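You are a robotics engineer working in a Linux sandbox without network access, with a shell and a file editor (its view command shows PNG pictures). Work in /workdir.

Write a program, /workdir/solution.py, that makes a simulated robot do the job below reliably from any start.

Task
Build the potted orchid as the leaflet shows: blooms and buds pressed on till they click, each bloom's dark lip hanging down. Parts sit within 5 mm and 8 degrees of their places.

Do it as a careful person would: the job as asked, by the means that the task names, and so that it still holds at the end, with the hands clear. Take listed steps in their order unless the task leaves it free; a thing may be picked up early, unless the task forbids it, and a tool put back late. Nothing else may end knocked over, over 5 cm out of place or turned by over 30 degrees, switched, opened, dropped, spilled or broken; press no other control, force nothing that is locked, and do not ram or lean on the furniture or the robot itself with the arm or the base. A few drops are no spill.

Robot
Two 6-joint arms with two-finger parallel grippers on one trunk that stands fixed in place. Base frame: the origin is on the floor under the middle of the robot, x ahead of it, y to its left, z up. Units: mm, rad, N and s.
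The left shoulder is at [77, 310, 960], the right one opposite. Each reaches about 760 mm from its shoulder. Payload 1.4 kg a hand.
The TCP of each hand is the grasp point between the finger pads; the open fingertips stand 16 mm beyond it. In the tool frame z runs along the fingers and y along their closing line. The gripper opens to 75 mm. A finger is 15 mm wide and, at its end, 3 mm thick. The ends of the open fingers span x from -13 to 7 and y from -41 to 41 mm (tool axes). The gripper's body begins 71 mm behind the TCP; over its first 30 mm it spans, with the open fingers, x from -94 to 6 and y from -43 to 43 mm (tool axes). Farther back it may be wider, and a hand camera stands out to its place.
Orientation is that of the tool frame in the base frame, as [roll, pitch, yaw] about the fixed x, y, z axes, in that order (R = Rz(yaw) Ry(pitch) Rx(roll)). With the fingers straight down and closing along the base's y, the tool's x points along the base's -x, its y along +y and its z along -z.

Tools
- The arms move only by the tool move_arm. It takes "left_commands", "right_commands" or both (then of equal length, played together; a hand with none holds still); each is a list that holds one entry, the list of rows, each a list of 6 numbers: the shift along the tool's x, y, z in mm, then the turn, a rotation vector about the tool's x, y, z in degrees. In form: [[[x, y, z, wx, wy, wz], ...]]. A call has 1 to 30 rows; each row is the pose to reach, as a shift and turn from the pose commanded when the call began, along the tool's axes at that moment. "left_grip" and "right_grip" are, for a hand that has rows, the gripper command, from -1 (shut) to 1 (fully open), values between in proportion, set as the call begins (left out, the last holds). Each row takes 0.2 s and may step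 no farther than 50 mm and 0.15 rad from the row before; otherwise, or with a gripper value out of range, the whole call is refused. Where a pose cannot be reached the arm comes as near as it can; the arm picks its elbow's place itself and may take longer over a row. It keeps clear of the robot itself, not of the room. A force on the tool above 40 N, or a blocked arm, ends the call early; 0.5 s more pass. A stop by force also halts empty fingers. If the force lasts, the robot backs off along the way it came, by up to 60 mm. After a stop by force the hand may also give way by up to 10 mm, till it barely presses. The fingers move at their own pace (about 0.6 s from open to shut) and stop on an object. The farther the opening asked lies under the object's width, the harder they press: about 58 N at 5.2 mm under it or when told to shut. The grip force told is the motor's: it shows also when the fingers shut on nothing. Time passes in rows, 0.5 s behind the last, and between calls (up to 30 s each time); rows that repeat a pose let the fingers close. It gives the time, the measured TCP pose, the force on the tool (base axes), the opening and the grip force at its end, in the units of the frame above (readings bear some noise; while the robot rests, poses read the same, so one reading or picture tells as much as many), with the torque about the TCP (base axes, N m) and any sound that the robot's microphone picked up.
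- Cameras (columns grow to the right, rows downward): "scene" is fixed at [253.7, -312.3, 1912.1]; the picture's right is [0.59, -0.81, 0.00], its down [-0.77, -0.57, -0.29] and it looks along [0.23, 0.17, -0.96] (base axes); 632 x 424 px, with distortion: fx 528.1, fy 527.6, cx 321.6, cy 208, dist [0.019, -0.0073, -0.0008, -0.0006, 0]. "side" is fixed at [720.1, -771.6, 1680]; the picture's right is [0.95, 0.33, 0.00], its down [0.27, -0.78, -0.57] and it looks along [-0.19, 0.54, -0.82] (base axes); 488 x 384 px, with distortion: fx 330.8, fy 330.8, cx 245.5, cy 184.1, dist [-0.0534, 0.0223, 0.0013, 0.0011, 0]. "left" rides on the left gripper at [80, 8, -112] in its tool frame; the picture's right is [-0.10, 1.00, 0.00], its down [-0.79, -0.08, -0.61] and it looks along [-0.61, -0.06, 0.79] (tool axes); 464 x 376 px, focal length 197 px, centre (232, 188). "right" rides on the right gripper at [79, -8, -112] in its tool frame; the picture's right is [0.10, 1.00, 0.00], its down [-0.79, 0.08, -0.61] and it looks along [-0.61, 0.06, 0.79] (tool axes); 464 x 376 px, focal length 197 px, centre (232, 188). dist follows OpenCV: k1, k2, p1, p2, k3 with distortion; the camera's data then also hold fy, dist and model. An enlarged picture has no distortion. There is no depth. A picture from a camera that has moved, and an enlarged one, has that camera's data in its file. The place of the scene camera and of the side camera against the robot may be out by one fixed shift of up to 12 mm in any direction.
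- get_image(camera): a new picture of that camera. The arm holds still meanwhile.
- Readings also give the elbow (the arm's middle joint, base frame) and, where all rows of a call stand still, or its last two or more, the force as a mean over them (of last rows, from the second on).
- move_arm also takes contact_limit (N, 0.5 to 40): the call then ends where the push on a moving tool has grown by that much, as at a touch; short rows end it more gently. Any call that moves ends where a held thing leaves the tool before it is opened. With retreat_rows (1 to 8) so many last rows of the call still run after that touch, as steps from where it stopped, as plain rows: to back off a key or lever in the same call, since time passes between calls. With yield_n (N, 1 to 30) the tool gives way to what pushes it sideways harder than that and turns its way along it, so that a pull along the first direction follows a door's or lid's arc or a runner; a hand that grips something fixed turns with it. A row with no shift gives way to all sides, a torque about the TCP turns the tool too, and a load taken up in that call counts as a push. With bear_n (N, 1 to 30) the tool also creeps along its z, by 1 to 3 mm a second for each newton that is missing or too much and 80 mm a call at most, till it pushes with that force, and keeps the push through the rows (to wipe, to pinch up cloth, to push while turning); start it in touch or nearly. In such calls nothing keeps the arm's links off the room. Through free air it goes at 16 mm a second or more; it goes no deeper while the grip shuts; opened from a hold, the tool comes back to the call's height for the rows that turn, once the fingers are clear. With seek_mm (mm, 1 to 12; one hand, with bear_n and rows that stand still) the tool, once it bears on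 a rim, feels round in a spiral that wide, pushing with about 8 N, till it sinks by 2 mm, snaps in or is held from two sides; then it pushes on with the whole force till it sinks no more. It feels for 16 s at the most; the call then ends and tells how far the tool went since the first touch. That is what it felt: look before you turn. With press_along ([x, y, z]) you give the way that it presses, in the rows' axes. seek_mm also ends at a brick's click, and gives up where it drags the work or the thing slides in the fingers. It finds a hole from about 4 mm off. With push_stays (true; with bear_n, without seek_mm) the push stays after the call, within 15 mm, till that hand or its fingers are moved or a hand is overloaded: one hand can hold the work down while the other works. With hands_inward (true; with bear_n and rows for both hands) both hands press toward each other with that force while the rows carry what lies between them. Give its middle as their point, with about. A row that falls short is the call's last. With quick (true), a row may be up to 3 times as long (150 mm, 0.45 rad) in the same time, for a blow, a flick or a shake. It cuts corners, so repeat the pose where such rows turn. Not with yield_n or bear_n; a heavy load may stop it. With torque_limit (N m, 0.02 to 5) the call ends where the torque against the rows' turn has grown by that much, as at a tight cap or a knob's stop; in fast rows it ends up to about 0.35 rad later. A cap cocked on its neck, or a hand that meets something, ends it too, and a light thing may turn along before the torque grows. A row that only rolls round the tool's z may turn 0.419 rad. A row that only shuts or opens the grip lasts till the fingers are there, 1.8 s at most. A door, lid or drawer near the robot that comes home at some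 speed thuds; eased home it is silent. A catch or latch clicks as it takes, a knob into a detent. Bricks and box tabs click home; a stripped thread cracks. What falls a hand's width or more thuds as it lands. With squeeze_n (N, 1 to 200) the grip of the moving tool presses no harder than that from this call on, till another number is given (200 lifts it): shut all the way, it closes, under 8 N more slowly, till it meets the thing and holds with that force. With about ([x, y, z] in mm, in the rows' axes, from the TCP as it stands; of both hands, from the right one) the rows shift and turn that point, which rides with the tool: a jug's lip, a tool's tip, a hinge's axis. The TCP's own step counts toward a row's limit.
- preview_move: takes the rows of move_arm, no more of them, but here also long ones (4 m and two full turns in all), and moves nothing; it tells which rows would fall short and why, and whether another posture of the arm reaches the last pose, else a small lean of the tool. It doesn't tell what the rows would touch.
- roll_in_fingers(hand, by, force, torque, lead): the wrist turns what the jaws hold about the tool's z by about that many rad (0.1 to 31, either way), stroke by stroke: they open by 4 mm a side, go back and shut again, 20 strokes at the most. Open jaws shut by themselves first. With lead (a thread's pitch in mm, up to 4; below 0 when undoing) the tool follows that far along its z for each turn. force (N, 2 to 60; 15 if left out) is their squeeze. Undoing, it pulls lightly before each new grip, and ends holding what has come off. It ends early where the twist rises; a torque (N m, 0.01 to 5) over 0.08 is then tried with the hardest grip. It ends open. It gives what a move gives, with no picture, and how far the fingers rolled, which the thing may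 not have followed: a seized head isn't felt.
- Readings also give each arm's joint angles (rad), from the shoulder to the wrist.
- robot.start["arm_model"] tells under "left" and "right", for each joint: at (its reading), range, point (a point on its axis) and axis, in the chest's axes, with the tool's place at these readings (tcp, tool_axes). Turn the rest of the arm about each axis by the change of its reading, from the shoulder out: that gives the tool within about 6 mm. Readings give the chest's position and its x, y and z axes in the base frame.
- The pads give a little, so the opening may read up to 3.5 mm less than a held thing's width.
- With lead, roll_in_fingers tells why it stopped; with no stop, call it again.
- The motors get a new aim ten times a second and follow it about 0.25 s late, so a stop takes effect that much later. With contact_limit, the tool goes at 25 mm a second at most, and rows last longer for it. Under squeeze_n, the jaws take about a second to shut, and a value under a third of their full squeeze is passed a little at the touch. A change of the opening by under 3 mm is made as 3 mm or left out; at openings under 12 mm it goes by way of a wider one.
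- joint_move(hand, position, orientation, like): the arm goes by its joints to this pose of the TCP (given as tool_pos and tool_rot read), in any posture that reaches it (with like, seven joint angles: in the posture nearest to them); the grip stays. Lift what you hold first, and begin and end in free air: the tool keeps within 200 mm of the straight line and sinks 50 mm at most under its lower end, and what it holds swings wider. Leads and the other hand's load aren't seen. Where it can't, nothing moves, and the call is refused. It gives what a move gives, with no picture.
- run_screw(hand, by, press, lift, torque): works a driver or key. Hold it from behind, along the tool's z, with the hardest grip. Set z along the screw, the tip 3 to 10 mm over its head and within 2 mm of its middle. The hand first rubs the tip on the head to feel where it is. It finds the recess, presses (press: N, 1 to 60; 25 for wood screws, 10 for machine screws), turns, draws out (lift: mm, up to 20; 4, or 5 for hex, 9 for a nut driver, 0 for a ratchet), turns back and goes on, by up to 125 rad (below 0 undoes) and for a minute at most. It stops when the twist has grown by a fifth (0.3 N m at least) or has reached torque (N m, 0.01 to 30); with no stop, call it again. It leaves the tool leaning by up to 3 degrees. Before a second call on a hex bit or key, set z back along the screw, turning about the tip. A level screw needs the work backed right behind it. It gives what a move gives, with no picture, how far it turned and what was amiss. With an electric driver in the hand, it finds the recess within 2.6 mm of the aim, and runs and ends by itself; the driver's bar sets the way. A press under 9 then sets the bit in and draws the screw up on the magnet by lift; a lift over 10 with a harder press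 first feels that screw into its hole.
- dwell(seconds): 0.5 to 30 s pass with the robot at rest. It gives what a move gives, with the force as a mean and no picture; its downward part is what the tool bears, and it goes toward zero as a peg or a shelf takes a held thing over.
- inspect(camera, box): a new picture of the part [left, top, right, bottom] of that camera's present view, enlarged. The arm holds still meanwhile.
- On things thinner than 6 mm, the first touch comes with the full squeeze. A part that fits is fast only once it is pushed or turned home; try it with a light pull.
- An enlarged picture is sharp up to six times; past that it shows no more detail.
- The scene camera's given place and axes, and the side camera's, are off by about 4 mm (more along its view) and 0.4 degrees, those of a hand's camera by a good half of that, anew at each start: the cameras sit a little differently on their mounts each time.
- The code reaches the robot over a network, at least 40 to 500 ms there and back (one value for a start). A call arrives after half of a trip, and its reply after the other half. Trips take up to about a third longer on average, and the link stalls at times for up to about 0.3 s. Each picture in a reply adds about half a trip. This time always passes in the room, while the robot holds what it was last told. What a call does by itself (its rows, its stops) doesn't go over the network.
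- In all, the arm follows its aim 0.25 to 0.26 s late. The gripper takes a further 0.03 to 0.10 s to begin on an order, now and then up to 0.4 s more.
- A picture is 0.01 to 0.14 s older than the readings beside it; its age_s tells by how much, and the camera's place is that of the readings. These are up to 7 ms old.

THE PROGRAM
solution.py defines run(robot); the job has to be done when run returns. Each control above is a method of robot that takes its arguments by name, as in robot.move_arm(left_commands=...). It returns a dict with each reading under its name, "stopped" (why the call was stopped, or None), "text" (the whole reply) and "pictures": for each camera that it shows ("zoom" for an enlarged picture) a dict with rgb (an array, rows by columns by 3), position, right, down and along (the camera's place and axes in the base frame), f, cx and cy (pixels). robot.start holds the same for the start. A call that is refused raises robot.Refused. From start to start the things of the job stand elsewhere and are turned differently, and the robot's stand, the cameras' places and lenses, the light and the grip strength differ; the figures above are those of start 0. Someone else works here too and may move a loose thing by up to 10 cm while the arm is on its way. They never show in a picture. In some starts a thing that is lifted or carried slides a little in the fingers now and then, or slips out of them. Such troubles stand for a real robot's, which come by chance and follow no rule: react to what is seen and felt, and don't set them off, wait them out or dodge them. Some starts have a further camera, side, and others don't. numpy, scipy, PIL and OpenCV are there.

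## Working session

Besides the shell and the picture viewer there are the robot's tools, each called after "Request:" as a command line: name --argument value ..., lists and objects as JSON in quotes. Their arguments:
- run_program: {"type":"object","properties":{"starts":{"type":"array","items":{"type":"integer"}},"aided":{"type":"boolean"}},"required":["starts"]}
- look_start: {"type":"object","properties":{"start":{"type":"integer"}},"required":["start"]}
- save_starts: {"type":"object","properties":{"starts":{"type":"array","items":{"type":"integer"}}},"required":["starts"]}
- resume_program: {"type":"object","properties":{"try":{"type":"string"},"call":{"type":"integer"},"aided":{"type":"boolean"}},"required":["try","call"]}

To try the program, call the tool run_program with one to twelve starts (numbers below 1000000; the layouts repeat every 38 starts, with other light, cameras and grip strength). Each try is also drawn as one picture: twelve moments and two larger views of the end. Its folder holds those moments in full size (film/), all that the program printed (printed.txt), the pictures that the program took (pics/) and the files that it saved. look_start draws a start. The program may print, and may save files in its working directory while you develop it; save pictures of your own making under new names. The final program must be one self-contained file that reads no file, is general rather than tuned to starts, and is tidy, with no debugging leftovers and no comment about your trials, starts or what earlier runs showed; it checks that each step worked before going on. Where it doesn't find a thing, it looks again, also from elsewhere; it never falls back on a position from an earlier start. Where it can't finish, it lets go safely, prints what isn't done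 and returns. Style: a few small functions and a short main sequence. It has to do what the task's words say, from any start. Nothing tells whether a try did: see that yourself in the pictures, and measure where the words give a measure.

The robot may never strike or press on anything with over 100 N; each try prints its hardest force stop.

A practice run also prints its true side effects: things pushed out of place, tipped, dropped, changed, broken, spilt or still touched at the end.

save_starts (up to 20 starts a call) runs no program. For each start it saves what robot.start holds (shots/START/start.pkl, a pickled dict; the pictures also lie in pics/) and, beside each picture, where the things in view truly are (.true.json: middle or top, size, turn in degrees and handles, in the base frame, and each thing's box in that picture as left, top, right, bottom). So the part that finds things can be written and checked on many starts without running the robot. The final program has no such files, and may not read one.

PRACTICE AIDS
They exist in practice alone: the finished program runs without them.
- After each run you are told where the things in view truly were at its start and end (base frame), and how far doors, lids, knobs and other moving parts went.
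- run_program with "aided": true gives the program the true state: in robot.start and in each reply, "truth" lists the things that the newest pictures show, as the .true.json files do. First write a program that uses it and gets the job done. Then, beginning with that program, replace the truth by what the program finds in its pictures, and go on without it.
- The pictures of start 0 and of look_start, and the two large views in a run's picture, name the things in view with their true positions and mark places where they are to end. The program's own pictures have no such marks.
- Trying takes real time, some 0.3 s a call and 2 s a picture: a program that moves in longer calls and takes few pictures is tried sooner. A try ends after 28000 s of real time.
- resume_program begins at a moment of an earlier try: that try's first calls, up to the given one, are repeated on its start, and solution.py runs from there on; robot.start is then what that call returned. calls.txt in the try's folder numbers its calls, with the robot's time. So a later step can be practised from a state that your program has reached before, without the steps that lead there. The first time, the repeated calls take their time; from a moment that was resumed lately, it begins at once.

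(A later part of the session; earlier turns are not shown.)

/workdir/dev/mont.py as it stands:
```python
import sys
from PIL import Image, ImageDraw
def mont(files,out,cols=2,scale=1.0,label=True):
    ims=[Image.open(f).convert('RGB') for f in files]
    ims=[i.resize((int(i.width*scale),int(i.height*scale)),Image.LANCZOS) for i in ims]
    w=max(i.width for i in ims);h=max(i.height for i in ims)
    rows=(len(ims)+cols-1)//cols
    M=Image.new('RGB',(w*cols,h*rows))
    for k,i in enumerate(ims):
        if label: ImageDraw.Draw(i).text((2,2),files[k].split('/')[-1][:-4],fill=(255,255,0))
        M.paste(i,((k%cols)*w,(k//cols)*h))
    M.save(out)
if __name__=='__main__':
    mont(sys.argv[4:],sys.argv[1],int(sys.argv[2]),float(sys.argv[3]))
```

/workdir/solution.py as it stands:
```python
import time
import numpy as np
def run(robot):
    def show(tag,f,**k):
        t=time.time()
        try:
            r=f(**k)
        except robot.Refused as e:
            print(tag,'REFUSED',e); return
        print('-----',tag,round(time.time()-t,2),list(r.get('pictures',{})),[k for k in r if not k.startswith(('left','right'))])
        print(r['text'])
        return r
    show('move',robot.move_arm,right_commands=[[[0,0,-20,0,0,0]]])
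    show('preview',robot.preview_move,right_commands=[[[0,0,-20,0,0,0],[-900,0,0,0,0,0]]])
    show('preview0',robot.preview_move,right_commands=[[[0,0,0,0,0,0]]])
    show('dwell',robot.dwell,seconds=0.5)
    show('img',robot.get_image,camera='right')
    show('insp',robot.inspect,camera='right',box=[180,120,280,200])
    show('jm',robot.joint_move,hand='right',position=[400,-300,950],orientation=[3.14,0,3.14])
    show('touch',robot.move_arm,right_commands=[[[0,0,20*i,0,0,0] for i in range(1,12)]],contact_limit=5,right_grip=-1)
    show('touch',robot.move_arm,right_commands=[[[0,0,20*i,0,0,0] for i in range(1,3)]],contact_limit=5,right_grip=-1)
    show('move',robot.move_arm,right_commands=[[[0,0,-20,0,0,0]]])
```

```bash
cd /workdir; d=$(ls -d runs/* | tail -1); grep -v '^left\|^chest' $d/printed.txt | cut -c1-400; ls $d/pics
```

```text
----- move 0.53 [] ['stopped', 'text', 't', 'chest position', 'chest axes', 'pictures']
t: 0.9
right_tool_pos: [296.5, -155.7, 1003.5]
right_tool_rot: [3.124, 0.016, -3.134]
right_contact_force: [-3.4, -2.1, -4.1]
right_torque: [0.01, -0.05, 0.02]
right_width: 74.9
right_grasp_force: 0.1
right_joint angles: [0.471, 0.15, 0.0, 1.569, 1.401, 1.562, 0.464]
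right_elbow: [113.0, -273.1, 1221.2]
right joints allow a turn about the tool's z of: [1.571, -2.618]
----- preview 0.28 [] ['stopped', 'text', 'pictures']
right hand would fall short: row 2 (row 2: joint 4 at its end (1 is at the shoulder); short by 865.0 mm and 0.0 rad; no clear posture reaches the last pose from here)
----- preview0 0.28 [] ['stopped', 'text', 'every row is in reach', 'pictures']
every row is in reach
----- dwell 0.73 [] ['stopped', 'text', 't', 'chest position', 'chest axes', 'pictures']
t: 3.0
right_tool_pos: [292.9, -157.7, 1004.4]
right_tool_rot: [3.133, 0.0, -3.135]
right_contact_force: [-4.3, -2.6, -3.5]
right_mean force: [-4.15, -2.13, -3.94]
right_torque: [0.03, -0.07, -0.01]
right_width: 74.9
right_grasp_force: 0.2
right_joint angles: [0.471, 0.15, 0.0, 1.567, 1.421, 1.562, 0.464]
right_elbow: [113.0, -273.1, 1221.2]
----- img 0.52 ['right'] ['stopped', 'text', 'taken', 'pictures']
taken
----- insp 0.47 ['zoom'] ['stopped', 'text', '4.64 times; it has an f, cx and cy of its own', 'pictures']
4.64 times; it has an f, cx and cy of its own
----- jm 0.79 [] ['stopped', 'text', 't', 'chest position', 'chest axes', 'pictures']
t: 5.3
right_tool_pos: [389.8, -298.3, 948.9]
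right_tool_rot: [-3.139, -0.026, 3.086]
right_contact_force: [-8.4, -1.5, -4.2]
right_torque: [0.11, 0.03, -0.13]
right_width: 74.9
right_grasp_force: 0.0
right_joint angles: [-0.002, 0.422, 0.0, 1.44, 1.306, 1.573, 0.054]
right_elbow: [188.0, -299.9, 1200.7]
----- touch 5.0 [] ['stopped', 'text', 't', 'chest position', 'chest axes', 'stopped in row 11 (right hand)', 'pictures']
t: 14.3
right_tool_pos: [403.8, -300.9, 768.4]
right_tool_rot: [-3.142, 0.014, 3.128]
right_contact_force: [0.5, 0.4, -0.2]
right_torque: [-0.03, -0.13, -0.03]
right_width: 0.0
right_grasp_force: 44.5
right_joint angles: [-0.003, 0.681, 0.0, 1.796, 0.651, 1.573, 0.01]
right_elbow: [246.1, -300.9, 1165.0]
right joints allow a turn about the tool's z of: [2.094, -2.094]
stopped in row 11 (right hand): the force on the tool changed by as much as was asked; the commanded pose now lies on the row's line, as far along as the tool got
----- touch 2.02 [] ['stopped', 'text', 't', 'chest position', 'chest axes', 'stopped in row 2 (right hand)', 'pictures']
t: 16.0
right_tool_pos: [404.0, -301.3, 767.9]
right_tool_rot: [-3.142, 0.014, 3.126]
right_contact_force: [0.4, 1.0, 1.1]
right_torque: [-0.04, -0.16, -0.03]
right_width: 0.0
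right_grasp_force: 44.6
right_joint angles: [-0.005, 0.682, 0.0, 1.796, 0.649, 1.571, 0.01]
right_elbow: [246.1, -300.9, 1165.0]
right joints allow a turn about the tool's z of: [2.094, -2.094]
stopped in row 2 (right hand): the force on the tool changed by as much as was asked; the commanded pose now lies on the row's line, as far along as the tool got
----- move 1.06 [] ['stopped', 'text', 't', 'chest position', 'chest axes', 'pictures']
t: 17.1
right_tool_pos: [397.7, -301.3, 776.2]
right_tool_rot: [-3.142, -0.01, 3.126]
right_contact_force: [-1.0, 0.1, -3.7]
right_torque: [0.03, -0.08, -0.01]
right_width: 0.0
right_grasp_force: 44.9
right_joint angles: [-0.005, 0.663, 0.0, 1.792, 0.695, 1.571, 0.009]
right_elbow: [242.7, -301.1, 1168.1]
right joints allow a turn about the tool's z of: [2.094, -2.094]
000_left.json
000_left.png
000_right.json
000_right.png
000_scene.json
000_scene.png
000_side.json
000_side.png
005_right.json
005_right.png
006_zoom.json
006_zoom.png
```

```bash
cd /workdir; cat > dev/kin0.py <<'EOF'
import time, pickle, sys
import numpy as np, cv2
from scipy.spatial.transform import Rotation as Rot
np.set_printoptions(precision=3,suppress=True,linewidth=200)
def rv(v): return Rot.from_rotvec(v).as_matrix()
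def log(R): return Rot.from_matrix(R).as_rotvec()
def pose(R=None,p=(0,0,0)):
    T=np.eye(4); T[:3,3]=p
    if R is not None: T[:3,:3]=R
    return T
def inv(T): return pose(T[:3,:3].T,-T[:3,:3].T@T[:3,3])
def unit(v): v=np.asarray(v,float); return v/np.linalg.norm(v)
def frame(z,x):
    z=unit(z); x=np.asarray(x,float); x=unit(x-z*(x@z)); return np.c_[x,np.cross(z,x),z]
J=[0,1,3,4,5,6]
class Kin:
    def __init__(s,start,side):
        m=start['arm_model'][side]; c=np.array(start['chest position'])
        s.at=np.array(m['at'])[J]; s.range=np.array(m['range'])[J]
        s.pt=np.array(m['point'])[J]+c; s.ax=np.array([unit(a) for a in np.array(m['axis'])[J]])
        s.T0=pose(Rot.from_matrix(np.array(m['tool_axes']).T).as_matrix(),np.array(m['tcp'])+c)
    def fk(s,q,jac=False):
        T=np.eye(4); P=[];A=[]
        for i in range(6):
            P.append(T[:3,:3]@s.pt[i]+T[:3,3]); A.append(T[:3,:3]@s.ax[i])
            R=rv(s.ax[i]*(q[i]-s.at[i])); T=T@pose(R,s.pt[i]-R@s.pt[i])
        T=T@s.T0
        if not jac: return T
        P=np.array(P);A=np.array(A)
        return T,np.r_[np.cross(A,T[:3,3]-P).T,A.T]
    def ik(s,T,q):
        q=np.array(q,float)
        for _ in range(60):
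            C,Jm=s.fk(q,True); e=np.r_[T[:3,3]-C[:3,3],200*log(T[:3,:3]@C[:3,:3].T)]
            if np.abs(e).max()<1e-3: break
            Jm=Jm*np.array([1,1,1,200,200,200])[:,None]
            d=np.linalg.solve(Jm.T@Jm+np.eye(6)*4,Jm.T@e); q+=d*min(1,0.3/np.abs(d).max())
        return q,np.abs(e).max()
def read(r,side): return pose(Rot.from_euler('xyz',r[side+'_tool_rot']).as_matrix(),r[side+'_tool_pos'])
class Arm:
    def __init__(s,robot,side):
        s.robot=robot;s.side=side;s.r=robot.start;s.cmd=read(s.r,side)
    def jm(s,T):
        s.r=s.robot.joint_move(hand=s.side,position=T[:3,3].tolist(),orientation=Rot.from_matrix(T[:3,:3]).as_euler('xyz').tolist()); s.cmd=T.copy(); return s.r
    def go(s,T,grip=None,step=40,hold=0,**k):
        D=inv(s.cmd)@T; w=log(D[:3,:3]); n=int(max(1,np.ceil(np.linalg.norm(D[:3,3])/step),np.ceil(np.linalg.norm(w)/0.14)))
        rows=[np.r_[D[:3,3]*i/n,np.degrees(w)*i/n].tolist() for i in range(1,n+1)]
        rows+=rows[-1:]*hold
        k[s.side+'_commands']=[rows]
        if grip is not None: k[s.side+'_grip']=grip
        s.r=s.robot.move_arm(**k); s.cmd=T.copy()
        if s.r['stopped']: print('STOP',s.r['stopped'])
        return s.r
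    @property
    def T(s): return read(s.r,s.side)
EOF
cat > dev/e1.py <<'EOF'
def run(robot):
    rng=np.random.default_rng(0)
    L=[]
    for side,y in (('right',-250),('left',250)):
        a=Arm(robot,side); K=Kin(robot.start,side)
        T0=pose(frame([0,0,-1],[-1,0,0]),[450,y,920])
        a.jm(T0); q0,_=K.ik(T0,K.at)
        def rec(tag,qc,r): L.append((side,tag,qc.copy(),r['t'],np.array(r[side+'_joint angles'])[J],read(r,side),r[side+'_contact_force'],r[side+'_torque']))
        rec('jm',q0,a.r)
        rec('dw',q0,robot.dwell(seconds=1))
        # staircase in all joints
        qc=q0.copy()
        for d in [0.004]*14+[-0.004]*24+[0.012]*8:
            qc=qc+d
            rec('st',qc,a.go(K.fk(qc)))
        for i in range(12):
            qc=q0+rng.normal(size=6)*0.1
            rec('rnd',qc,a.go(K.fk(qc)))
            for k in range(3): rec('dw',qc,robot.dwell(seconds=0.5))
    pickle.dump((robot.start['arm_model'],robot.start['chest position'],L),open('sysid.pkl','wb'))
EOF
cat dev/kin0.py dev/e1.py > solution.py
```

```text
(no output)
```

Request:
run_program --starts '[0,5]'

```text
start 0: the program ran to its end; ended at 235 s after 192 calls; force stops 0; side effects: none; picture: runs/004_start0/film.png
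truly, at the start (base frame, mm): orchid pot middle [639.0, -36.0, 779.0], turned -156.0 degrees; long orchid leaf middle [475.0, -84.0, 770.0], turned 0.0 degrees; long orchid leaf middle [475.0, 52.0, 770.0], turned 0.0 degrees; short orchid leaf middle [491.0, -18.0, 762.0], turned -173.0 degrees; short orchid leaf middle [455.0, -152.0, 770.0], turned 0.0 degrees; tall flower spike middle [623.0, 249.0, 759.0], turned -41.0 degrees; short flower spike middle [757.0, -422.0, 759.0], turned 12.0 degrees; orchid bloom middle [442.0, 136.0, 757.0], turned -145.0 degrees; orchid bloom middle [524.0, 120.0, 757.0], turned -53.0 degrees; orchid bloom middle [448.0, 467.0, 749.0], turned 9.0 degrees; orchid bloom middle [522.0, 194.0, 757.0], turned -38.0 degrees; orchid bloom middle [375.0, 265.0, 749.0], turned -17.0 degrees; orchid bloom middle [520.0, 268.0, 757.0], turned -133.0 degrees; orchid bud middle [386.0, 159.0, 747.0], turned 132.0 degrees; orchid bloom middle [665.0, -155.0, 749.0], turned 49.0 degrees; orchid bloom middle [437.0, -374.0, 757.0], turned -2.0 degrees
truly, at the end (base frame, mm): orchid pot middle [639.0, -36.0, 779.0], turned -156.0 degrees; long orchid leaf middle [475.0, -84.0, 770.0], turned 0.0 degrees; long orchid leaf middle [475.0, 52.0, 770.0], turned 0.0 degrees; short orchid leaf middle [491.0, -18.0, 762.0], turned -173.0 degrees; short orchid leaf middle [455.0, -152.0, 770.0], turned 0.0 degrees; tall flower spike middle [623.0, 249.0, 759.0], turned -41.0 degrees; short flower spike middle [757.0, -422.0, 759.0], turned 12.0 degrees; orchid bloom middle [442.0, 136.0, 757.0], turned -145.0 degrees; orchid bloom middle [524.0, 120.0, 757.0], turned -53.0 degrees; orchid bloom middle [448.0, 467.0, 749.0], turned 9.0 degrees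; orchid bloom middle [522.0, 194.0, 757.0], turned -38.0 degrees; orchid bloom middle [375.0, 265.0, 749.0], turned -17.0 degrees; orchid bloom middle [520.0, 268.0, 757.0], turned -133.0 degrees; orchid bud middle [386.0, 159.0, 747.0], turned 132.0 degrees; orchid bloom middle [665.0, -155.0, 749.0], turned 49.0 degrees; orchid bloom middle [437.0, -374.0, 757.0], turned -2.0 degrees

start 5: the program ran to its end; ended at 188 s after 192 calls; force stops 0; side effects: none; picture: runs/004_start5/film.png
truly, at the start (base frame, mm): orchid pot middle [470.0, 34.0, 779.0], turned -69.0 degrees; long orchid leaf middle [325.0, -34.0, 770.0], turned 0.0 degrees; long orchid leaf middle [325.0, 102.0, 770.0], turned 0.0 degrees; short orchid leaf middle [305.0, 34.0, 770.0], turned 0.0 degrees; short orchid leaf middle [305.0, -102.0, 770.0], turned 0.0 degrees; tall flower spike middle [470.0, 299.0, 759.0], turned -25.0 degrees; short flower spike middle [516.0, -326.0, 759.0], turned -153.0 degrees; orchid bloom middle [280.0, 205.0, 757.0], turned -88.0 degrees; orchid bloom middle [354.0, 207.0, 757.0], turned -53.0 degrees; orchid bloom middle [278.0, 279.0, 757.0], turned -108.0 degrees; orchid bloom middle [352.0, 281.0, 757.0], turned -38.0 degrees; orchid bloom middle [227.0, 356.0, 749.0], turned -29.0 degrees; orchid bloom middle [350.0, 355.0, 757.0], turned -133.0 degrees; orchid bud middle [317.0, 525.0, 747.0], turned 53.0 degrees; orchid bloom middle [215.0, -231.0, 749.0], turned -155.0 degrees; orchid bloom middle [367.0, -171.0, 757.0], turned -57.0 degrees
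truly, at the end (base frame, mm): orchid pot middle [470.0, 34.0, 779.0], turned -69.0 degrees; long orchid leaf middle [325.0, -34.0, 770.0], turned 0.0 degrees; long orchid leaf middle [325.0, 102.0, 770.0], turned 0.0 degrees; short orchid leaf middle [305.0, 34.0, 770.0], turned 0.0 degrees; short orchid leaf middle [305.0, -102.0, 770.0], turned 0.0 degrees; tall flower spike middle [470.0, 299.0, 759.0], turned -25.0 degrees; short flower spike middle [516.0, -326.0, 759.0], turned -153.0 degrees; orchid bloom middle [280.0, 205.0, 757.0], turned -88.0 degrees; orchid bloom middle [354.0, 207.0, 757.0], turned -53.0 degrees; orchid bloom middle [278.0, 279.0, 757.0], turned -108.0 degrees; orchid bloom middle [352.0, 281.0, 757.0], turned -38.0 degrees; orchid bloom middle [227.0, 356.0, 749.0], turned -29.0 degrees; orchid bloom middle [350.0, 355.0, 757.0], turned -133.0 degrees; orchid bud middle [317.0, 525.0, 747.0], turned 53.0 degrees; orchid bloom middle [215.0, -231.0, 749.0], turned -155.0 degrees; orchid bloom middle [367.0, -171.0, 757.0], turned -57.0 degrees
```

```bash
cd /workdir; ls runs runs/*5; cat > dev/an1.py <<'EOF'
import sys; sys.path.insert(0,'/workdir/dev')
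from kin0 import *
m,c,L=pickle.load(open(sys.argv[1],'rb'))
K={s:Kin({'arm_model':m,'chest position':c},s) for s in m}
np.set_printoptions(precision=1,suppress=True,linewidth=200)
for side,tag,qc,t,q,T,F,M in L:
    if side!='right': continue
    q2,_=K[side].ik(T,q)
    _,Jm=K[side].fk(q,True)
    tau=Jm.T@np.r_[np.array(F)/1000,M]
    print(tag,t,'cmd-q',(qc-q)*1000,'q2-q',(q2-q)*1000,'tau*100',tau*100)
EOF
python3 dev/an1.py $(ls runs/*start0/sysid.pkl | tail -1) | head -72
```

```text
runs:
002_start0
003_start0
004_start0
004_start5

runs/004_start5:
calls.txt
film
film.png
pics
printed.txt
solution.py
sysid.pkl
jm 1.2 cmd-q [  4.9  14.3 -33.7   1.   -0.3 -40. ] q2-q [ 0.8 -0.3 -0.2 -0.9 -1.3  1.5] tau*100 [-65.4 231.2 338.7 202.9  16.   -4.4]
dw 3.2 cmd-q [  4.9  13.3 -17.7   3.   -0.3  -7. ] q2-q [ 0.5  1.6 -2.7  1.7 -0.9  0.2] tau*100 [  1.9 119.8 244.6 175.9  -7.2   5.5]
st 4.2 cmd-q [  6.9  18.3 -13.7   7.    3.7  -3. ] q2-q [-0.8  2.2 -2.2  1.5 -0.9  0.9] tau*100 [-29.8 106.2 209.3 146.7   6.2  -2.9]
st 5.2 cmd-q [ 5.9 19.3 -7.7  8.   5.7 -1. ] q2-q [-0.7  1.2 -0.5  0.  -1.3 -0. ] tau*100 [-62.6 111.  276.6 214.2  28.7 -15. ]
st 6.3 cmd-q [ 7.9 18.3 -3.7  8.   8.7  3. ] q2-q [ 0.7  2.1 -0.2 -0.7  0.6 -0.6] tau*100 [-51.4  41.5 148.  128.1  19.8 -11.4]
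st 7.3 cmd-q [10.9 16.3  0.3  7.  10.7  7. ] q2-q [ 0.8  0.4  0.5 -1.3  0.4  0.5] tau*100 [-33.9  78.6 220.5 177.3  11.8 -16.5]
st 8.3 cmd-q [ 8.9 17.3  4.3  9.   9.7  8. ] q2-q [-0.6  1.3  0.6  0.2 -0.6  1. ] tau*100 [-50.8 -12.1  72.4  83.7  18.6 -17. ]
st 9.3 cmd-q [ 9.9 21.3  6.3 12.   9.7  8. ] q2-q [ 0.6  2.4 -2.9  2.1 -0.9 -2. ] tau*100 [-57.  -71.8 -34.2  16.   23.5 -15.8]
st 10.4 cmd-q [ 6.9 21.3 10.3  9.   8.7  9. ] q2-q [ 0.2  1.  -0.9 -0.2  1.7  0.7] tau*100 [-37.4 -50.4  25.4  60.2  12.4 -13.9]
st 11.6 cmd-q [ 8.9 13.3 14.3  2.  10.7 11. ] q2-q [ 0.1  0.1 -2.3  0.3 -0.2  0.4] tau*100 [-64.9 -14.   56.8  67.4  25.  -17.5]
st 12.6 cmd-q [ 9.9 19.3 14.3  8.  11.7 13. ] q2-q [ 0.7  1.2 -0.5  0.9  0.2 -0. ] tau*100 [ -78.5 -105.3 -101.8  -35.9   32.9  -18.4]
st 13.7 cmd-q [ 7.9 18.3 17.3  8.   8.7 12. ] q2-q [-0.   2.2 -1.  -0.4 -0.4  0.2] tau*100 [-57.3 -89.7 -32.   26.9  21.6 -11. ]
st 14.7 cmd-q [ 4.9 20.3 12.3 12.   7.7 11. ] q2-q [-1.4  0.5 -1.5 -0.1  0.1 -1.3] tau*100 [  -7.1 -121.8  -58.6   23.7    0.1   -8.7]
st 15.8 cmd-q [ 8.9 19.3 11.3 15.   9.7 15. ] q2-q [-0.6  2.1 -2.3  2.6 -0.3  1.4] tau*100 [-29.6 -72.9 -38.    9.4   6.   -4.4]
st 16.8 cmd-q [ 7.9 21.3  8.3 17.   9.7 13. ] q2-q [-0.  -0.2 -0.3 -0.3 -0.7 -1.2] tau*100 [-63.3 -88.1 -61.   -4.5  27.7 -12. ]
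st 17.8 cmd-q [ 8.9 25.3  5.3 19.   8.7 14. ] q2-q [ 0.7  0.1  1.7 -1.5 -0.6 -0.5] tau*100 [-53.1 -81.3 -20.2  34.6  22.7 -16.8]
st 18.9 cmd-q [ 4.9 16.3  1.3  8.   4.7  6. ] q2-q [ 1.1 -0.2  0.8 -1.8  0.2 -0.4] tau*100 [-38.9   7.4 125.5 122.9  14.7 -16.6]
st 19.9 cmd-q [ 1.9 12.3 -2.7  4.   0.7  4. ] q2-q [-0.1  0.7 -0.8 -0.2 -0.9  1.4] tau*100 [ 30.3  33.4 150.6 131.6 -13.6   1.2]
st 21.0 cmd-q [-2.1  8.3 -6.7  2.  -3.3 -0. ] q2-q [-0.6  0.1 -0.  -0.4 -0.4 -0.1] tau*100 [-46.4  -8.1  12.9  21.   17.5  -4.2]
st 22.1 cmd-q [ -4.1   4.3 -10.7  -0.   -5.3  -4. ] q2-q [ 0.   1.2 -1.6  2.   1.5  0.7] tau*100 [ 13.1  50.4 110.5  80.2  -5.7   0.6]
st 23.1 cmd-q [ -6.1   0.3 -14.7  -4.   -9.3  -8. ] q2-q [ 1.  -0.  -0.1 -0.5 -0.  -0.2] tau*100 [ 27.8  52.9  93.2  62.9 -13.4   9.7]
st 24.2 cmd-q [ -5.1  -3.7 -18.7  -7.   -8.3  -8. ] q2-q [ 0.8  0.8 -1.8  0.3 -0.6  0.5] tau*100 [ 65.2 108.2 137.9  70.7 -26.1   9.7]
st 25.2 cmd-q [ -7.1  -7.7 -21.7 -11.  -10.3 -11. ] q2-q [ 0.  -0.1 -0.7 -1.2  1.1 -1.2] tau*100 [ 43.6 112.9 166.6  96.1 -13.9   9.1]
st 26.2 cmd-q [ -6.1 -10.7 -23.7  -8.   -9.3 -11. ] q2-q [ 0.2  0.7 -0.2 -0.5  0.6  0.1] tau*100 [31.8 91.7 97.2 39.  -9.  10.3]
st 27.3 cmd-q [ -6.1 -15.7 -13.7 -10.   -6.3 -10. ] q2-q [-1.   1.3 -1.3  1.3 -1.   0.1] tau*100 [ 59.4 143.2 152.7  59.3 -18.2  11.7]
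st 28.3 cmd-q [ -9.1 -18.7 -15.7 -14.  -10.3 -14. ] q2-q [ 0.5  2.2 -2.3  1.6  0.4  0.6] tau*100 [ 54.  166.8 148.6  39.6 -21.8  12.2]
st 29.6 cmd-q [ -7.1 -22.7 -17.7 -11.  -12.3 -13. ] q2-q [ 0.9  0.5 -0.6  1.1  0.2  0.2] tau*100 [ 17.1 113.9  90.   19.6  -7.4  10.6]
st 30.6 cmd-q [ -8.1 -26.7 -21.7 -10.   -8.3  -8. ] q2-q [-0.3 -0.6  0.1 -1.2 -1.2  1. ] tau*100 [ 40.3 127.5  77.3  -3.6 -13.7  13. ]
st 31.6 cmd-q [-10.1 -21.7 -25.7  -7.   -8.3 -10. ] q2-q [ 0.6  0.7 -1.4 -0.6  0.1 -0.2] tau*100 [ 62.8  89.1   9.7 -52.2 -24.8  14.3]
st 32.7 cmd-q [ -7.1 -23.7 -19.7  -9.   -9.3 -11. ] q2-q [ 0.2  0.7 -1.2  0.7 -0.1 -1.2] tau*100 [ 33.5 175.  122.2   9.7 -10.9  11.4]
st 33.7 cmd-q [ -6.1 -27.7  -9.7 -13.   -6.3 -11. ] q2-q [ 0.2  0.5 -1.7  1.3 -0.4  0.8] tau*100 [ 32.4 131.  108.9  26.2 -14.8  10.6]
st 34.8 cmd-q [ -6.1 -31.7  -2.7 -17.   -8.3  -6. ] q2-q [ 1.3  0.6 -0.9  1.1  0.2 -0.2] tau*100 [ 45.5 103.   74.6   5.6 -14.4  11.5]
st 35.9 cmd-q [ -7.1 -23.7  -8.7 -12.  -10.3 -10. ] q2-q [ 0.3  1.9 -2.5  1.  -0.8 -1. ] tau*100 [  16.2   13.5 -126.6 -141.8   -3.1   10.9]
st 36.9 cmd-q [ -7.1 -23.7 -10.7 -11.  -11.3 -11. ] q2-q [-0.6 -0.7  1.4 -0.8 -1.6  1.1] tau*100 [ 47.6 167.  149.6  44.6 -13.1   8.3]
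st 38.0 cmd-q [-10.1 -27.7  -9.7 -15.  -11.3  -8. ] q2-q [-1.8  1.8 -2.7  2.4 -1.3 -0.3] tau*100 [ 37.9 123.7 108.3  31.8 -10.2  14.3]
st 39.0 cmd-q [ -5.1 -30.7 -11.7 -17.   -6.3  -8. ] q2-q [ 0.   0.7 -0.5 -0.4  0.3  0.7] tau*100 [  8.2 141.1  88.2  -0.2   3.9  10.5]
st 40.0 cmd-q [ -6.1 -34.7  -7.7 -21.   -9.3 -12. ] q2-q [-0.   0.7 -1.2  0.1 -0.9 -0.3] tau*100 [ 40.8 137.  112.9  29.3  -7.   10. ]
st 41.1 cmd-q [ -6.1 -32.7  -9.7 -15.   -7.3  -8. ] q2-q [ 0.7  0.3 -0.   0.9  0.5  0.4] tau*100 [ 10.8 107.6  51.9 -16.2  -2.6   8.9]
st 42.1 cmd-q [ -7.1 -29.7 -13.7 -14.  -10.3  -8. ] q2-q [-0.9  0.5  1.7 -1.2 -1.7 -0.2] tau*100 [ 40.2 158.   92.2  -6.1  -9.6   8.3]
st 43.2 cmd-q [ -7.1 -33.7  -8.7 -18.  -12.3 -12. ] q2-q [-0.3  0.1 -0.6 -0.6 -0.7  0.2] tau*100 [ 42.4 145.5 100.7  12.6 -13.1  13.7]
st 44.2 cmd-q [  2.9 -20.7   5.3  -6.   -0.3  -0. ] q2-q [ 0.7  1.   0.2 -0.3  0.5  1.3] tau*100 [ -54.2  -13.4 -138.4 -141.    20.6    1.4]
st 45.3 cmd-q [11.9 -8.7 15.3  6.   9.7 12. ] q2-q [ 0.9  1.2 -0.7  0.6 -0.8  0.3] tau*100 [ -28.4  -62.3 -161.2 -138.     8.6   -9.2]
st 46.3 cmd-q [ 9.9  2.3 22.3 10.  11.7 15. ] q2-q [-0.1  0.9 -2.2  2.2 -0.6 -0.6] tau*100 [ -56.6 -152.  -170.5  -85.5   21.    -9.7]
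st 47.4 cmd-q [ 7.9 15.3  2.3 20.   9.7 15. ] q2-q [ 1.4  0.9 -1.   1.7  1.5  1.9] tau*100 [ -29.2  -72.5 -114.8  -75.2    8.1   -9.2]
st 48.4 cmd-q [ 7.9 15.3 14.3 11.  10.7 15. ] q2-q [ 0.2  1.4 -2.2  1.6 -1.  -0.3] tau*100 [ -9.5 -48.2   7.8  39.1   5.8 -12.1]
st 49.4 cmd-q [ 5.9 20.3 19.3  9.  10.7 13. ] q2-q [-0.4 -0.1  0.8 -1.  -1.8  1. ] tau*100 [-31.7 -99.3 -60.7   2.5  14.  -12.7]
st 50.5 cmd-q [ 8.9 20.3 21.3  5.  10.7 14. ] q2-q [ 0.   1.8 -1.9  1.1 -1.8 -0.9] tau*100 [-24.1 -83.3 -37.6  17.    7.6  -8.1]
st 51.5 cmd-q [ 4.9 23.3 12.3 10.   8.7 10. ] q2-q [ 0.8  1.1 -2.  -0.3  0.5 -0.5] tau*100 [-28.2 -54.3 -25.3   9.2  11.2  -8.5]
rnd 52.7 cmd-q [ -8.6 -24.9   9.4 -17.5 -25.8  -9.9] q2-q [-0.6 -0.8 -0.7  0.1  0.9 -0.6] tau*100 [   0.   -63.6 -246.5 -212.6   -4.8   18.7]
dw 54.0 cmd-q [ -6.6 -17.9   9.4 -12.5  -7.8  -9.9] q2-q [ 0.7  1.  -1.7  1.1  0.2  0.9] tau*100 [  20.2  -86.1 -262.2 -209.4  -13.5   16.5]
dw 55.3 cmd-q [ -6.6 -17.9   8.4 -12.5  -7.8  -9.9] q2-q [ 0.5  0.9 -2.6  1.   0.2  0.7] tau*100 [  24.   -87.3 -249.6 -195.3  -11.8   16.7]
dw 56.7 cmd-q [ -6.6 -17.9   8.4 -12.5  -7.8  -9.9] q2-q [ 0.3  0.4 -1.7  0.7  0.2  0.5] tau*100 [  22.8  -93.5 -268.3 -212.7  -12.9   18. ]
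rnd 57.9 cmd-q [  6.3  29.  -43.  -15.6  -4.6 -13.9] q2-q [ 0.4  1.7 -2.8  0.4  0.3 -0.2] tau*100 [  9.7 141.  301.3 243.2  12.4  -0.1]
dw 59.2 cmd-q [  2.3  22.  -37.   -1.6  -4.6  -9.9] q2-q [ 0.6  0.2 -1.2  0.5  0.8  0.9] tau*100 [  0.  103.2 283.2 249.8  11.6  -0.6]
dw 60.6 cmd-q [  2.3  22.  -37.   -1.6  -4.6  -9.9] q2-q [ 0.5  0.7 -2.   0.8  0.8  0.8] tau*100 [  3.1 135.7 300.9 247.4   7.1   0.9]
dw 61.9 cmd-q [  2.3  22.  -37.   -1.6  -4.6  -9.9] q2-q [ 0.7  1.3 -3.   1.2  0.8  1. ] tau*100 [ 34.1 155.1 290.  220.3  -5.    6.5]
rnd 63.7 cmd-q [ -4.6 -21.6  -9.3  23.7  -3.7 -12.6] q2-q [-0.7 -2.2  2.8 -1.9 -0.1  1. ] tau*100 [-18.3 111.6 108.3  42.7   0.8   4.2]
dw 65.0 cmd-q [  1.4 -21.6  -8.3  11.7  -3.7 -10.6] q2-q [ 1.  -0.3 -0.9  0.2  0.1 -0.1] tau*100 [  8.  117.6 114.3  46.5   3.3   8.4]
dw 66.5 cmd-q [  1.4 -19.6  -8.3  11.7  -3.7 -10.6] q2-q [ 1.   1.8 -1.9  1.   0.1 -0.1] tau*100 [ -3.6 126.4 144.2  74.2   8.4   4.5]
dw 67.8 cmd-q [  1.4 -19.6  -8.3  11.7  -3.7 -10.6] q2-q [ 1.1 -0.2  1.  -1.9  0.4 -0. ] tau*100 [  1.2 100.4 103.4  45.7   6.7   5.5]
rnd 69.4 cmd-q [-3.  19.6  9.5 22.6 -5.8 10.1] q2-q [ 0.3  0.7  0.6 -1.3  0.8 -0.3] tau*100 [ 55.8 -76.4 -71.2 -22.9 -14.3   2. ]
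dw 70.7 cmd-q [-8.  17.6  7.5 12.6 -3.8  2.1] q2-q [ 0.3 -0.2 -2.3 -0.1 -0.6  0.2] tau*100 [-27.9 -98.6 -65.6  -4.1  16.   -9.1]
dw 72.0 cmd-q [-8.  17.6  7.5 12.6 -3.8  2.1] q2-q [ 0.3 -0.7 -1.1 -0.9 -0.6  0.2] tau*100 [ -5.4 -93.3 -81.6 -22.9   3.5  -5.7]
dw 73.4 cmd-q [-8.  17.6  7.5 12.6 -3.8  2.1] q2-q [ 0.3 -1.1  0.  -1.6 -0.6  0.3] tau*100 [ 28.2 -69.8 -59.9 -17.4  -7.7  -6.6]
rnd 74.8 cmd-q [  3.2 -19.3 -19.  -31.2  10.   -8. ] q2-q [ 1.   2.3 -2.4  1.8  1.2  2.3] tau*100 [-33.9 107.5  86.4  25.9  13.7  -3.2]
dw 76.1 cmd-q [  3.2 -19.3 -17.  -14.2   8.   -8. ] q2-q [ 2.   1.1 -1.  -0.2  1.1  1. ] tau*100 [-55.4 151.   81.5  -6.9  19.4   2.5]
dw 77.5 cmd-q [  3.2 -19.3 -17.  -14.2   8.   -8. ] q2-q [ 2.1  1.7 -2.8  0.9  1.2  1.2] tau*100 [-13.6  91.2  76.9  26.6   3.9   0.2]
dw 78.8 cmd-q [  3.2 -18.3 -17.  -14.2   8.   -8. ] q2-q [ 2.4  2.1 -2.7  0.4  1.3  1.4] tau*100 [-57.8 115.   70.    4.4  19.1  -4.3]
rnd 80.3 cmd-q [ -7.1 -14.6   1.4  28.   11.2   0.5] q2-q [-0.3  2.1 -0.9  1.  -0.2  1.5] tau*100 [   9.6  -95.4 -274.3 -236.4  -19.8   13.6]
dw 81.6 cmd-q [ -3.1 -14.6   1.4  14.    7.2   0.5] q2-q [ 0.4  1.9 -0.7  1.6 -1.4  0.1] tau*100 [  11.7  -95.1 -273.9 -236.1  -12.8    9.2]
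dw 82.9 cmd-q [ -3.1 -14.6  -0.6  14.    7.2   0.5] q2-q [ 0.4  1.4 -1.9  1.2 -1.4  0.1] tau*100 [   7.4  -87.4 -277.7 -244.4  -11.     9. ]
dw 84.2 cmd-q [ -3.1 -14.6  -0.6  14.    7.2   0.5] q2-q [ 0.4  0.9 -1.1  0.9 -1.4  0.1] tau*100 [  13.7  -79.4 -262.7 -234.4  -10.4   11.7]
```

```bash
cd /workdir; cat >> dev/kin0.py <<'EOF'
def cam_of(p): return pose(np.c_[p['right'],p['down'],p['along']],p['position'])
def shoot(robot,cam,P,half):
    """zoomed picture round a base-frame point"""
    p=robot.get_image(camera=cam)['pictures'][cam]
    c=inv(cam_of(p))@np.r_[P,1]; u=p['cx']+p['f']*c[0]/c[2]; v=p['cy']+p['f']*c[1]/c[2]; h=half*p['f']/c[2]
    H,W=p['rgb'].shape[:2]
    box=[int(max(0,u-h*1.23)),int(max(0,v-h)),int(min(W,u+h*1.23)),int(min(H,v+h))]
    return robot.inspect(camera=cam,box=box)['pictures']['zoom']
EOF
cat > dev/e2.py <<'EOF'
def run(robot):
    A={s:Arm(robot,s) for s in ('left','right')}
    def look(side,P,az,el,d,half,roll=0):
        # tool z points at azimuth az, elevation el below the horizon; object d mm beyond the TCP; camera on the low side
        a=A[side]; az=np.radians(az); el=np.radians(el)
        z=np.array([np.cos(az)*np.cos(el),np.sin(az)*np.cos(el),-np.sin(el)])
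        x=np.array([-np.cos(az)*np.sin(el),-np.sin(az)*np.sin(el),-np.cos(el)])
        R=frame(z,x)@rv([0,0,np.radians(roll)])
        T=pose(R,np.array(P)-z*d)
        try:
            U=a.cmd.copy(); U[2,3]=max(U[2,3],900); a.go(U)
            U=T.copy(); U[2,3]=max(U[2,3],900); a.go(U); a.go(T)
        except robot.Refused as e: print(e); return
        robot.dwell(seconds=0.5)
        print(side,P,a.T[:3,3]-T[:3,3],a.r['text'].split('\n')[-1])
        shoot(robot,side,P,half)
    look('right',[437,-374,757],0,90,40,45)
    look('right',[437,-374,757],0,115,50,45)
    look('right',[422,-152,775],0,90,50,70)
    look('right',[491,-18,762],0,90,60,70)
    look('right',[491,-18,762],80,90,60,70)
    look('right',[639,-36,819],24,90,50,70)
    look('right',[639,-36,819],24,70,100,70)
    A['right'].jm(pose(frame([0,0,-1],[-1,0,0]),[300,-300,950]))
    look('left',[386,159,747],0,90,40,30)
    look('left',[386,159,747],-48,90,40,30)
    look('left',[386,159,747],42,90,40,30)
    look('left',[448,467,749],0,115,50,40)
    look('left',[448,467,749],90,115,50,40)
    look('left',[623,249,759],0,90,150,150)
    look('left',[650,249,759],0,90,40,40)
    look('left',[650,249,759],0,105,50,40)
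    look('left',[640,110,759],0,90,50,40)
    look('left',[475,52,770],-80,100,70,70)
EOF
cat dev/kin0.py dev/e2.py > solution.py
```

```text
(no output)
```

Request:
run_program --starts '[0]'

```text
start 0: the program crashed; ended at 118 s after 103 calls; force stops 0; side effects: none; picture: runs/005_start0/film.png
truly, at the start (base frame, mm): orchid pot middle [639.0, -36.0, 779.0], turned -156.0 degrees; long orchid leaf middle [475.0, -84.0, 770.0], turned 0.0 degrees; long orchid leaf middle [475.0, 52.0, 770.0], turned 0.0 degrees; short orchid leaf middle [491.0, -18.0, 762.0], turned -173.0 degrees; short orchid leaf middle [455.0, -152.0, 770.0], turned 0.0 degrees; tall flower spike middle [623.0, 249.0, 759.0], turned -41.0 degrees; short flower spike middle [757.0, -422.0, 759.0], turned 12.0 degrees; orchid bloom middle [442.0, 136.0, 757.0], turned -145.0 degrees; orchid bloom middle [524.0, 120.0, 757.0], turned -53.0 degrees; orchid bloom middle [448.0, 467.0, 749.0], turned 9.0 degrees; orchid bloom middle [522.0, 194.0, 757.0], turned -38.0 degrees; orchid bloom middle [375.0, 265.0, 749.0], turned -17.0 degrees; orchid bloom middle [520.0, 268.0, 757.0], turned -133.0 degrees; orchid bud middle [386.0, 159.0, 747.0], turned 132.0 degrees; orchid bloom middle [665.0, -155.0, 749.0], turned 49.0 degrees; orchid bloom middle [437.0, -374.0, 757.0], turned -2.0 degrees
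truly, at the end (base frame, mm): orchid pot middle [639.0, -36.0, 779.0], turned -156.0 degrees; long orchid leaf middle [475.0, -84.0, 770.0], turned 0.0 degrees; long orchid leaf middle [475.0, 52.0, 770.0], turned 0.0 degrees; short orchid leaf middle [491.0, -18.0, 762.0], turned -173.0 degrees; short orchid leaf middle [455.0, -152.0, 770.0], turned 0.0 degrees; tall flower spike middle [623.0, 249.0, 759.0], turned -41.0 degrees; short flower spike middle [757.0, -422.0, 759.0], turned 12.0 degrees; orchid bloom middle [442.0, 136.0, 757.0], turned -145.0 degrees; orchid bloom middle [524.0, 120.0, 757.0], turned -53.0 degrees; orchid bloom middle [448.0, 467.0, 749.0], turned 9.0 degrees; orchid bloom middle [522.0, 194.0, 757.0], turned -38.0 degrees; orchid bloom middle [375.0, 265.0, 749.0], turned -17.0 degrees; orchid bloom middle [520.0, 268.0, 757.0], turned -133.0 degrees; orchid bud middle [386.0, 159.0, 747.0], turned 132.0 degrees; orchid bloom middle [665.0, -155.0, 749.0], turned 49.0 degrees; orchid bloom middle [437.0, -374.0, 757.0], turned -2.0 degrees
0, 0.0, 1.0]]
right [422, -152, 775] [ 1.1  1.3 -3.5] chest axes: [[1.0, 0.0, -0.0001], [0.0, 1.0, 0.0], [0.0001, 0.0, 1.0]]
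right [491, -18, 762] [-2.6  0.1 14.9] chest axes: [[1.0, 0.0, -0.0001], [0.0, 1.0, 0.0], [0.0001, 0.0, 1.0]]
right [491, -18, 762] [ 2.   0.  23.1] chest axes: [[1.0, 0.0, -0.0001], [0.0, 1.0, 0.0], [0.0001, 0.0, 1.0]]
right [639, -36, 819] [-146.5   13.5   14. ] chest axes: [[1.0, 0.0, 0.0], [0.0, 1.0, 0.0], [0.0, 0.0, 1.0]]
right [639, -36, 819] [-133.055   -7.589   -7.769] chest axes: [[1.0, 0.0, 0.0], [0.0, 1.0, 0.0], [0.0, 0.0, 1.0]]
left [386, 159, 747] [-5.  -0.1  7.6] chest axes: [[1.0, 0.0, 0.0], [0.0, 1.0, 0.0], [0.0, 0.0, 1.0]]
left [386, 159, 747] [-2.2 -1.  11.7] chest axes: [[1.0, 0.0, 0.0], [0.0, 1.0, 0.0], [0.0, 0.0, 1.0]]
left [386, 159, 747] [-4.3 -2.2  7.1] chest axes: [[1.0, 0.0, 0.0], [0.0, 1.0, 0.0], [0.0, 0.0, 1.0]]
left [448, 467, 749] [ -22.431 -127.6     10.785] chest axes: [[1.0, 0.0, 0.0], [0.0, 1.0, 0.0], [0.0, 0.0, 1.0]]
left [448, 467, 749] [ -28.6   -132.631    0.185] chest axes: [[1.0, 0.0, 0.0], [0.0, 1.0, 0.0], [0.0, 0.0, 1.0]]
left [623, 249, 759] [-48.9 -23.9  16.6] chest axes: [[1.0, 0.0, 0.0], [0.0, 1.0, 0.0], [0.0, 0.0, 1.0]]
left [650, 249, 759] [-77.6 -23.2  22.3] chest axes: [[1.0, 0.0, 0.0], [0.0, 1.0, 0.0], [0.0, 0.0, 1.0]]
left [650, 249, 759] [-80.341  -9.5    31.904] chest axes: [[1.0, 0.0, 0.0], [0.0, 1.0, 0.0], [0.0, 0.0, 1.0]]
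left [640, 110, 759] [-71.  109.2  15.4] chest axes: [[1.0, 0.0, 0.0], [0.0, 1.0, 0.0], [0.0, 0.0, 1.0]]
left [475, 52, 770] [ 86.689 158.471  38.663] chest axes: [[1.0, 0.0, 0.0], [0.0, 1.0, 0.0], [0.0, 0.0, 1.0]]
Traceback (most recent call last):
  File "solution.py", line 97, in run
    look('left',[475,52,770],-80,100,70,70)
    ~~~~^^^^^^^^^^^^^^^^^^^^^^^^^^^^^^^^^^^
  File "solution.py", line 79, in look
    shoot(robot,side,P,half)
    ~~~~~^^^^^^^^^^^^^^^^^^^
  File "solution.py", line 63, in shoot
    return robot.inspect(camera=cam,box=box)['pictures']['zoom']
           ~~~~~~~~~~~~~^^^^^^^^^^^^^^^^^^^^
Refused: -29 is not a number from 0 to 376
```

```bash
cd /workdir; d=$(ls -d runs/* | tail -1); cat $d/printed.txt | cut -c1-200; python3 dev/mont.py pics/a.png 4 1 $(ls $d/pics/*zoom.png | head -8);  python3 dev/mont.py pics/b.png 4 1 $(ls $d/pics/*zoom.png | tail -n +9)
```

```text
right [437, -374, 757] [-4.4  0.3  6.6] chest axes: [[1.0, 0.0, 0.0], [0.0, 1.0, 0.0], [0.0, 0.0, 1.0]]
right [437, -374, 757] [ 8.169 -2.6    9.585] chest axes: [[1.0, 0.0, 0.0], [0.0, 1.0, 0.0], [0.0, 0.0, 1.0]]
right [422, -152, 775] [ 1.1  1.3 -3.5] chest axes: [[1.0, 0.0, -0.0001], [0.0, 1.0, 0.0], [0.0001, 0.0, 1.0]]
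right [491, -18, 762] [-2.6  0.1 14.9] chest axes: [[1.0, 0.0, -0.0001], [0.0, 1.0, 0.0], [0.0001, 0.0, 1.0]]
right [491, -18, 762] [ 2.   0.  23.1] chest axes: [[1.0, 0.0, -0.0001], [0.0, 1.0, 0.0], [0.0001, 0.0, 1.0]]
right [639, -36, 819] [-146.5   13.5   14. ] chest axes: [[1.0, 0.0, 0.0], [0.0, 1.0, 0.0], [0.0, 0.0, 1.0]]
right [639, -36, 819] [-133.055   -7.589   -7.769] chest axes: [[1.0, 0.0, 0.0], [0.0, 1.0, 0.0], [0.0, 0.0, 1.0]]
left [386, 159, 747] [-5.  -0.1  7.6] chest axes: [[1.0, 0.0, 0.0], [0.0, 1.0, 0.0], [0.0, 0.0, 1.0]]
left [386, 159, 747] [-2.2 -1.  11.7] chest axes: [[1.0, 0.0, 0.0], [0.0, 1.0, 0.0], [0.0, 0.0, 1.0]]
left [386, 159, 747] [-4.3 -2.2  7.1] chest axes: [[1.0, 0.0, 0.0], [0.0, 1.0, 0.0], [0.0, 0.0, 1.0]]
left [448, 467, 749] [ -22.431 -127.6     10.785] chest axes: [[1.0, 0.0, 0.0], [0.0, 1.0, 0.0], [0.0, 0.0, 1.0]]
left [448, 467, 749] [ -28.6   -132.631    0.185] chest axes: [[1.0, 0.0, 0.0], [0.0, 1.0, 0.0], [0.0, 0.0, 1.0]]
left [623, 249, 759] [-48.9 -23.9  16.6] chest axes: [[1.0, 0.0, 0.0], [0.0, 1.0, 0.0], [0.0, 0.0, 1.0]]
left [650, 249, 759] [-77.6 -23.2  22.3] chest axes: [[1.0, 0.0, 0.0], [0.0, 1.0, 0.0], [0.0, 0.0, 1.0]]
left [650, 249, 759] [-80.341  -9.5    31.904] chest axes: [[1.0, 0.0, 0.0], [0.0, 1.0, 0.0], [0.0, 0.0, 1.0]]
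left [640, 110, 759] [-71.  109.2  15.4] chest axes: [[1.0, 0.0, 0.0], [0.0, 1.0, 0.0], [0.0, 0.0, 1.0]]
left [475, 52, 770] [ 86.689 158.471  38.663] chest axes: [[1.0, 0.0, 0.0], [0.0, 1.0, 0.0], [0.0, 0.0, 1.0]]
Traceback (most recent call last):
  File "solution.py", line 97, in run
    look('left',[475,52,770],-80,100,70,70)
    ~~~~^^^^^^^^^^^^^^^^^^^^^^^^^^^^^^^^^^^
  File "solution.py", line 79, in look
    shoot(robot,side,P,half)
    ~~~~~^^^^^^^^^^^^^^^^^^^
  File "solution.py", line 63, in shoot
    return robot.inspect(camera=cam,box=box)['pictures']['zoom']
           ~~~~~~~~~~~~~^^^^^^^^^^^^^^^^^^^^
Refused: -29 is not a number from 0 to 376
```

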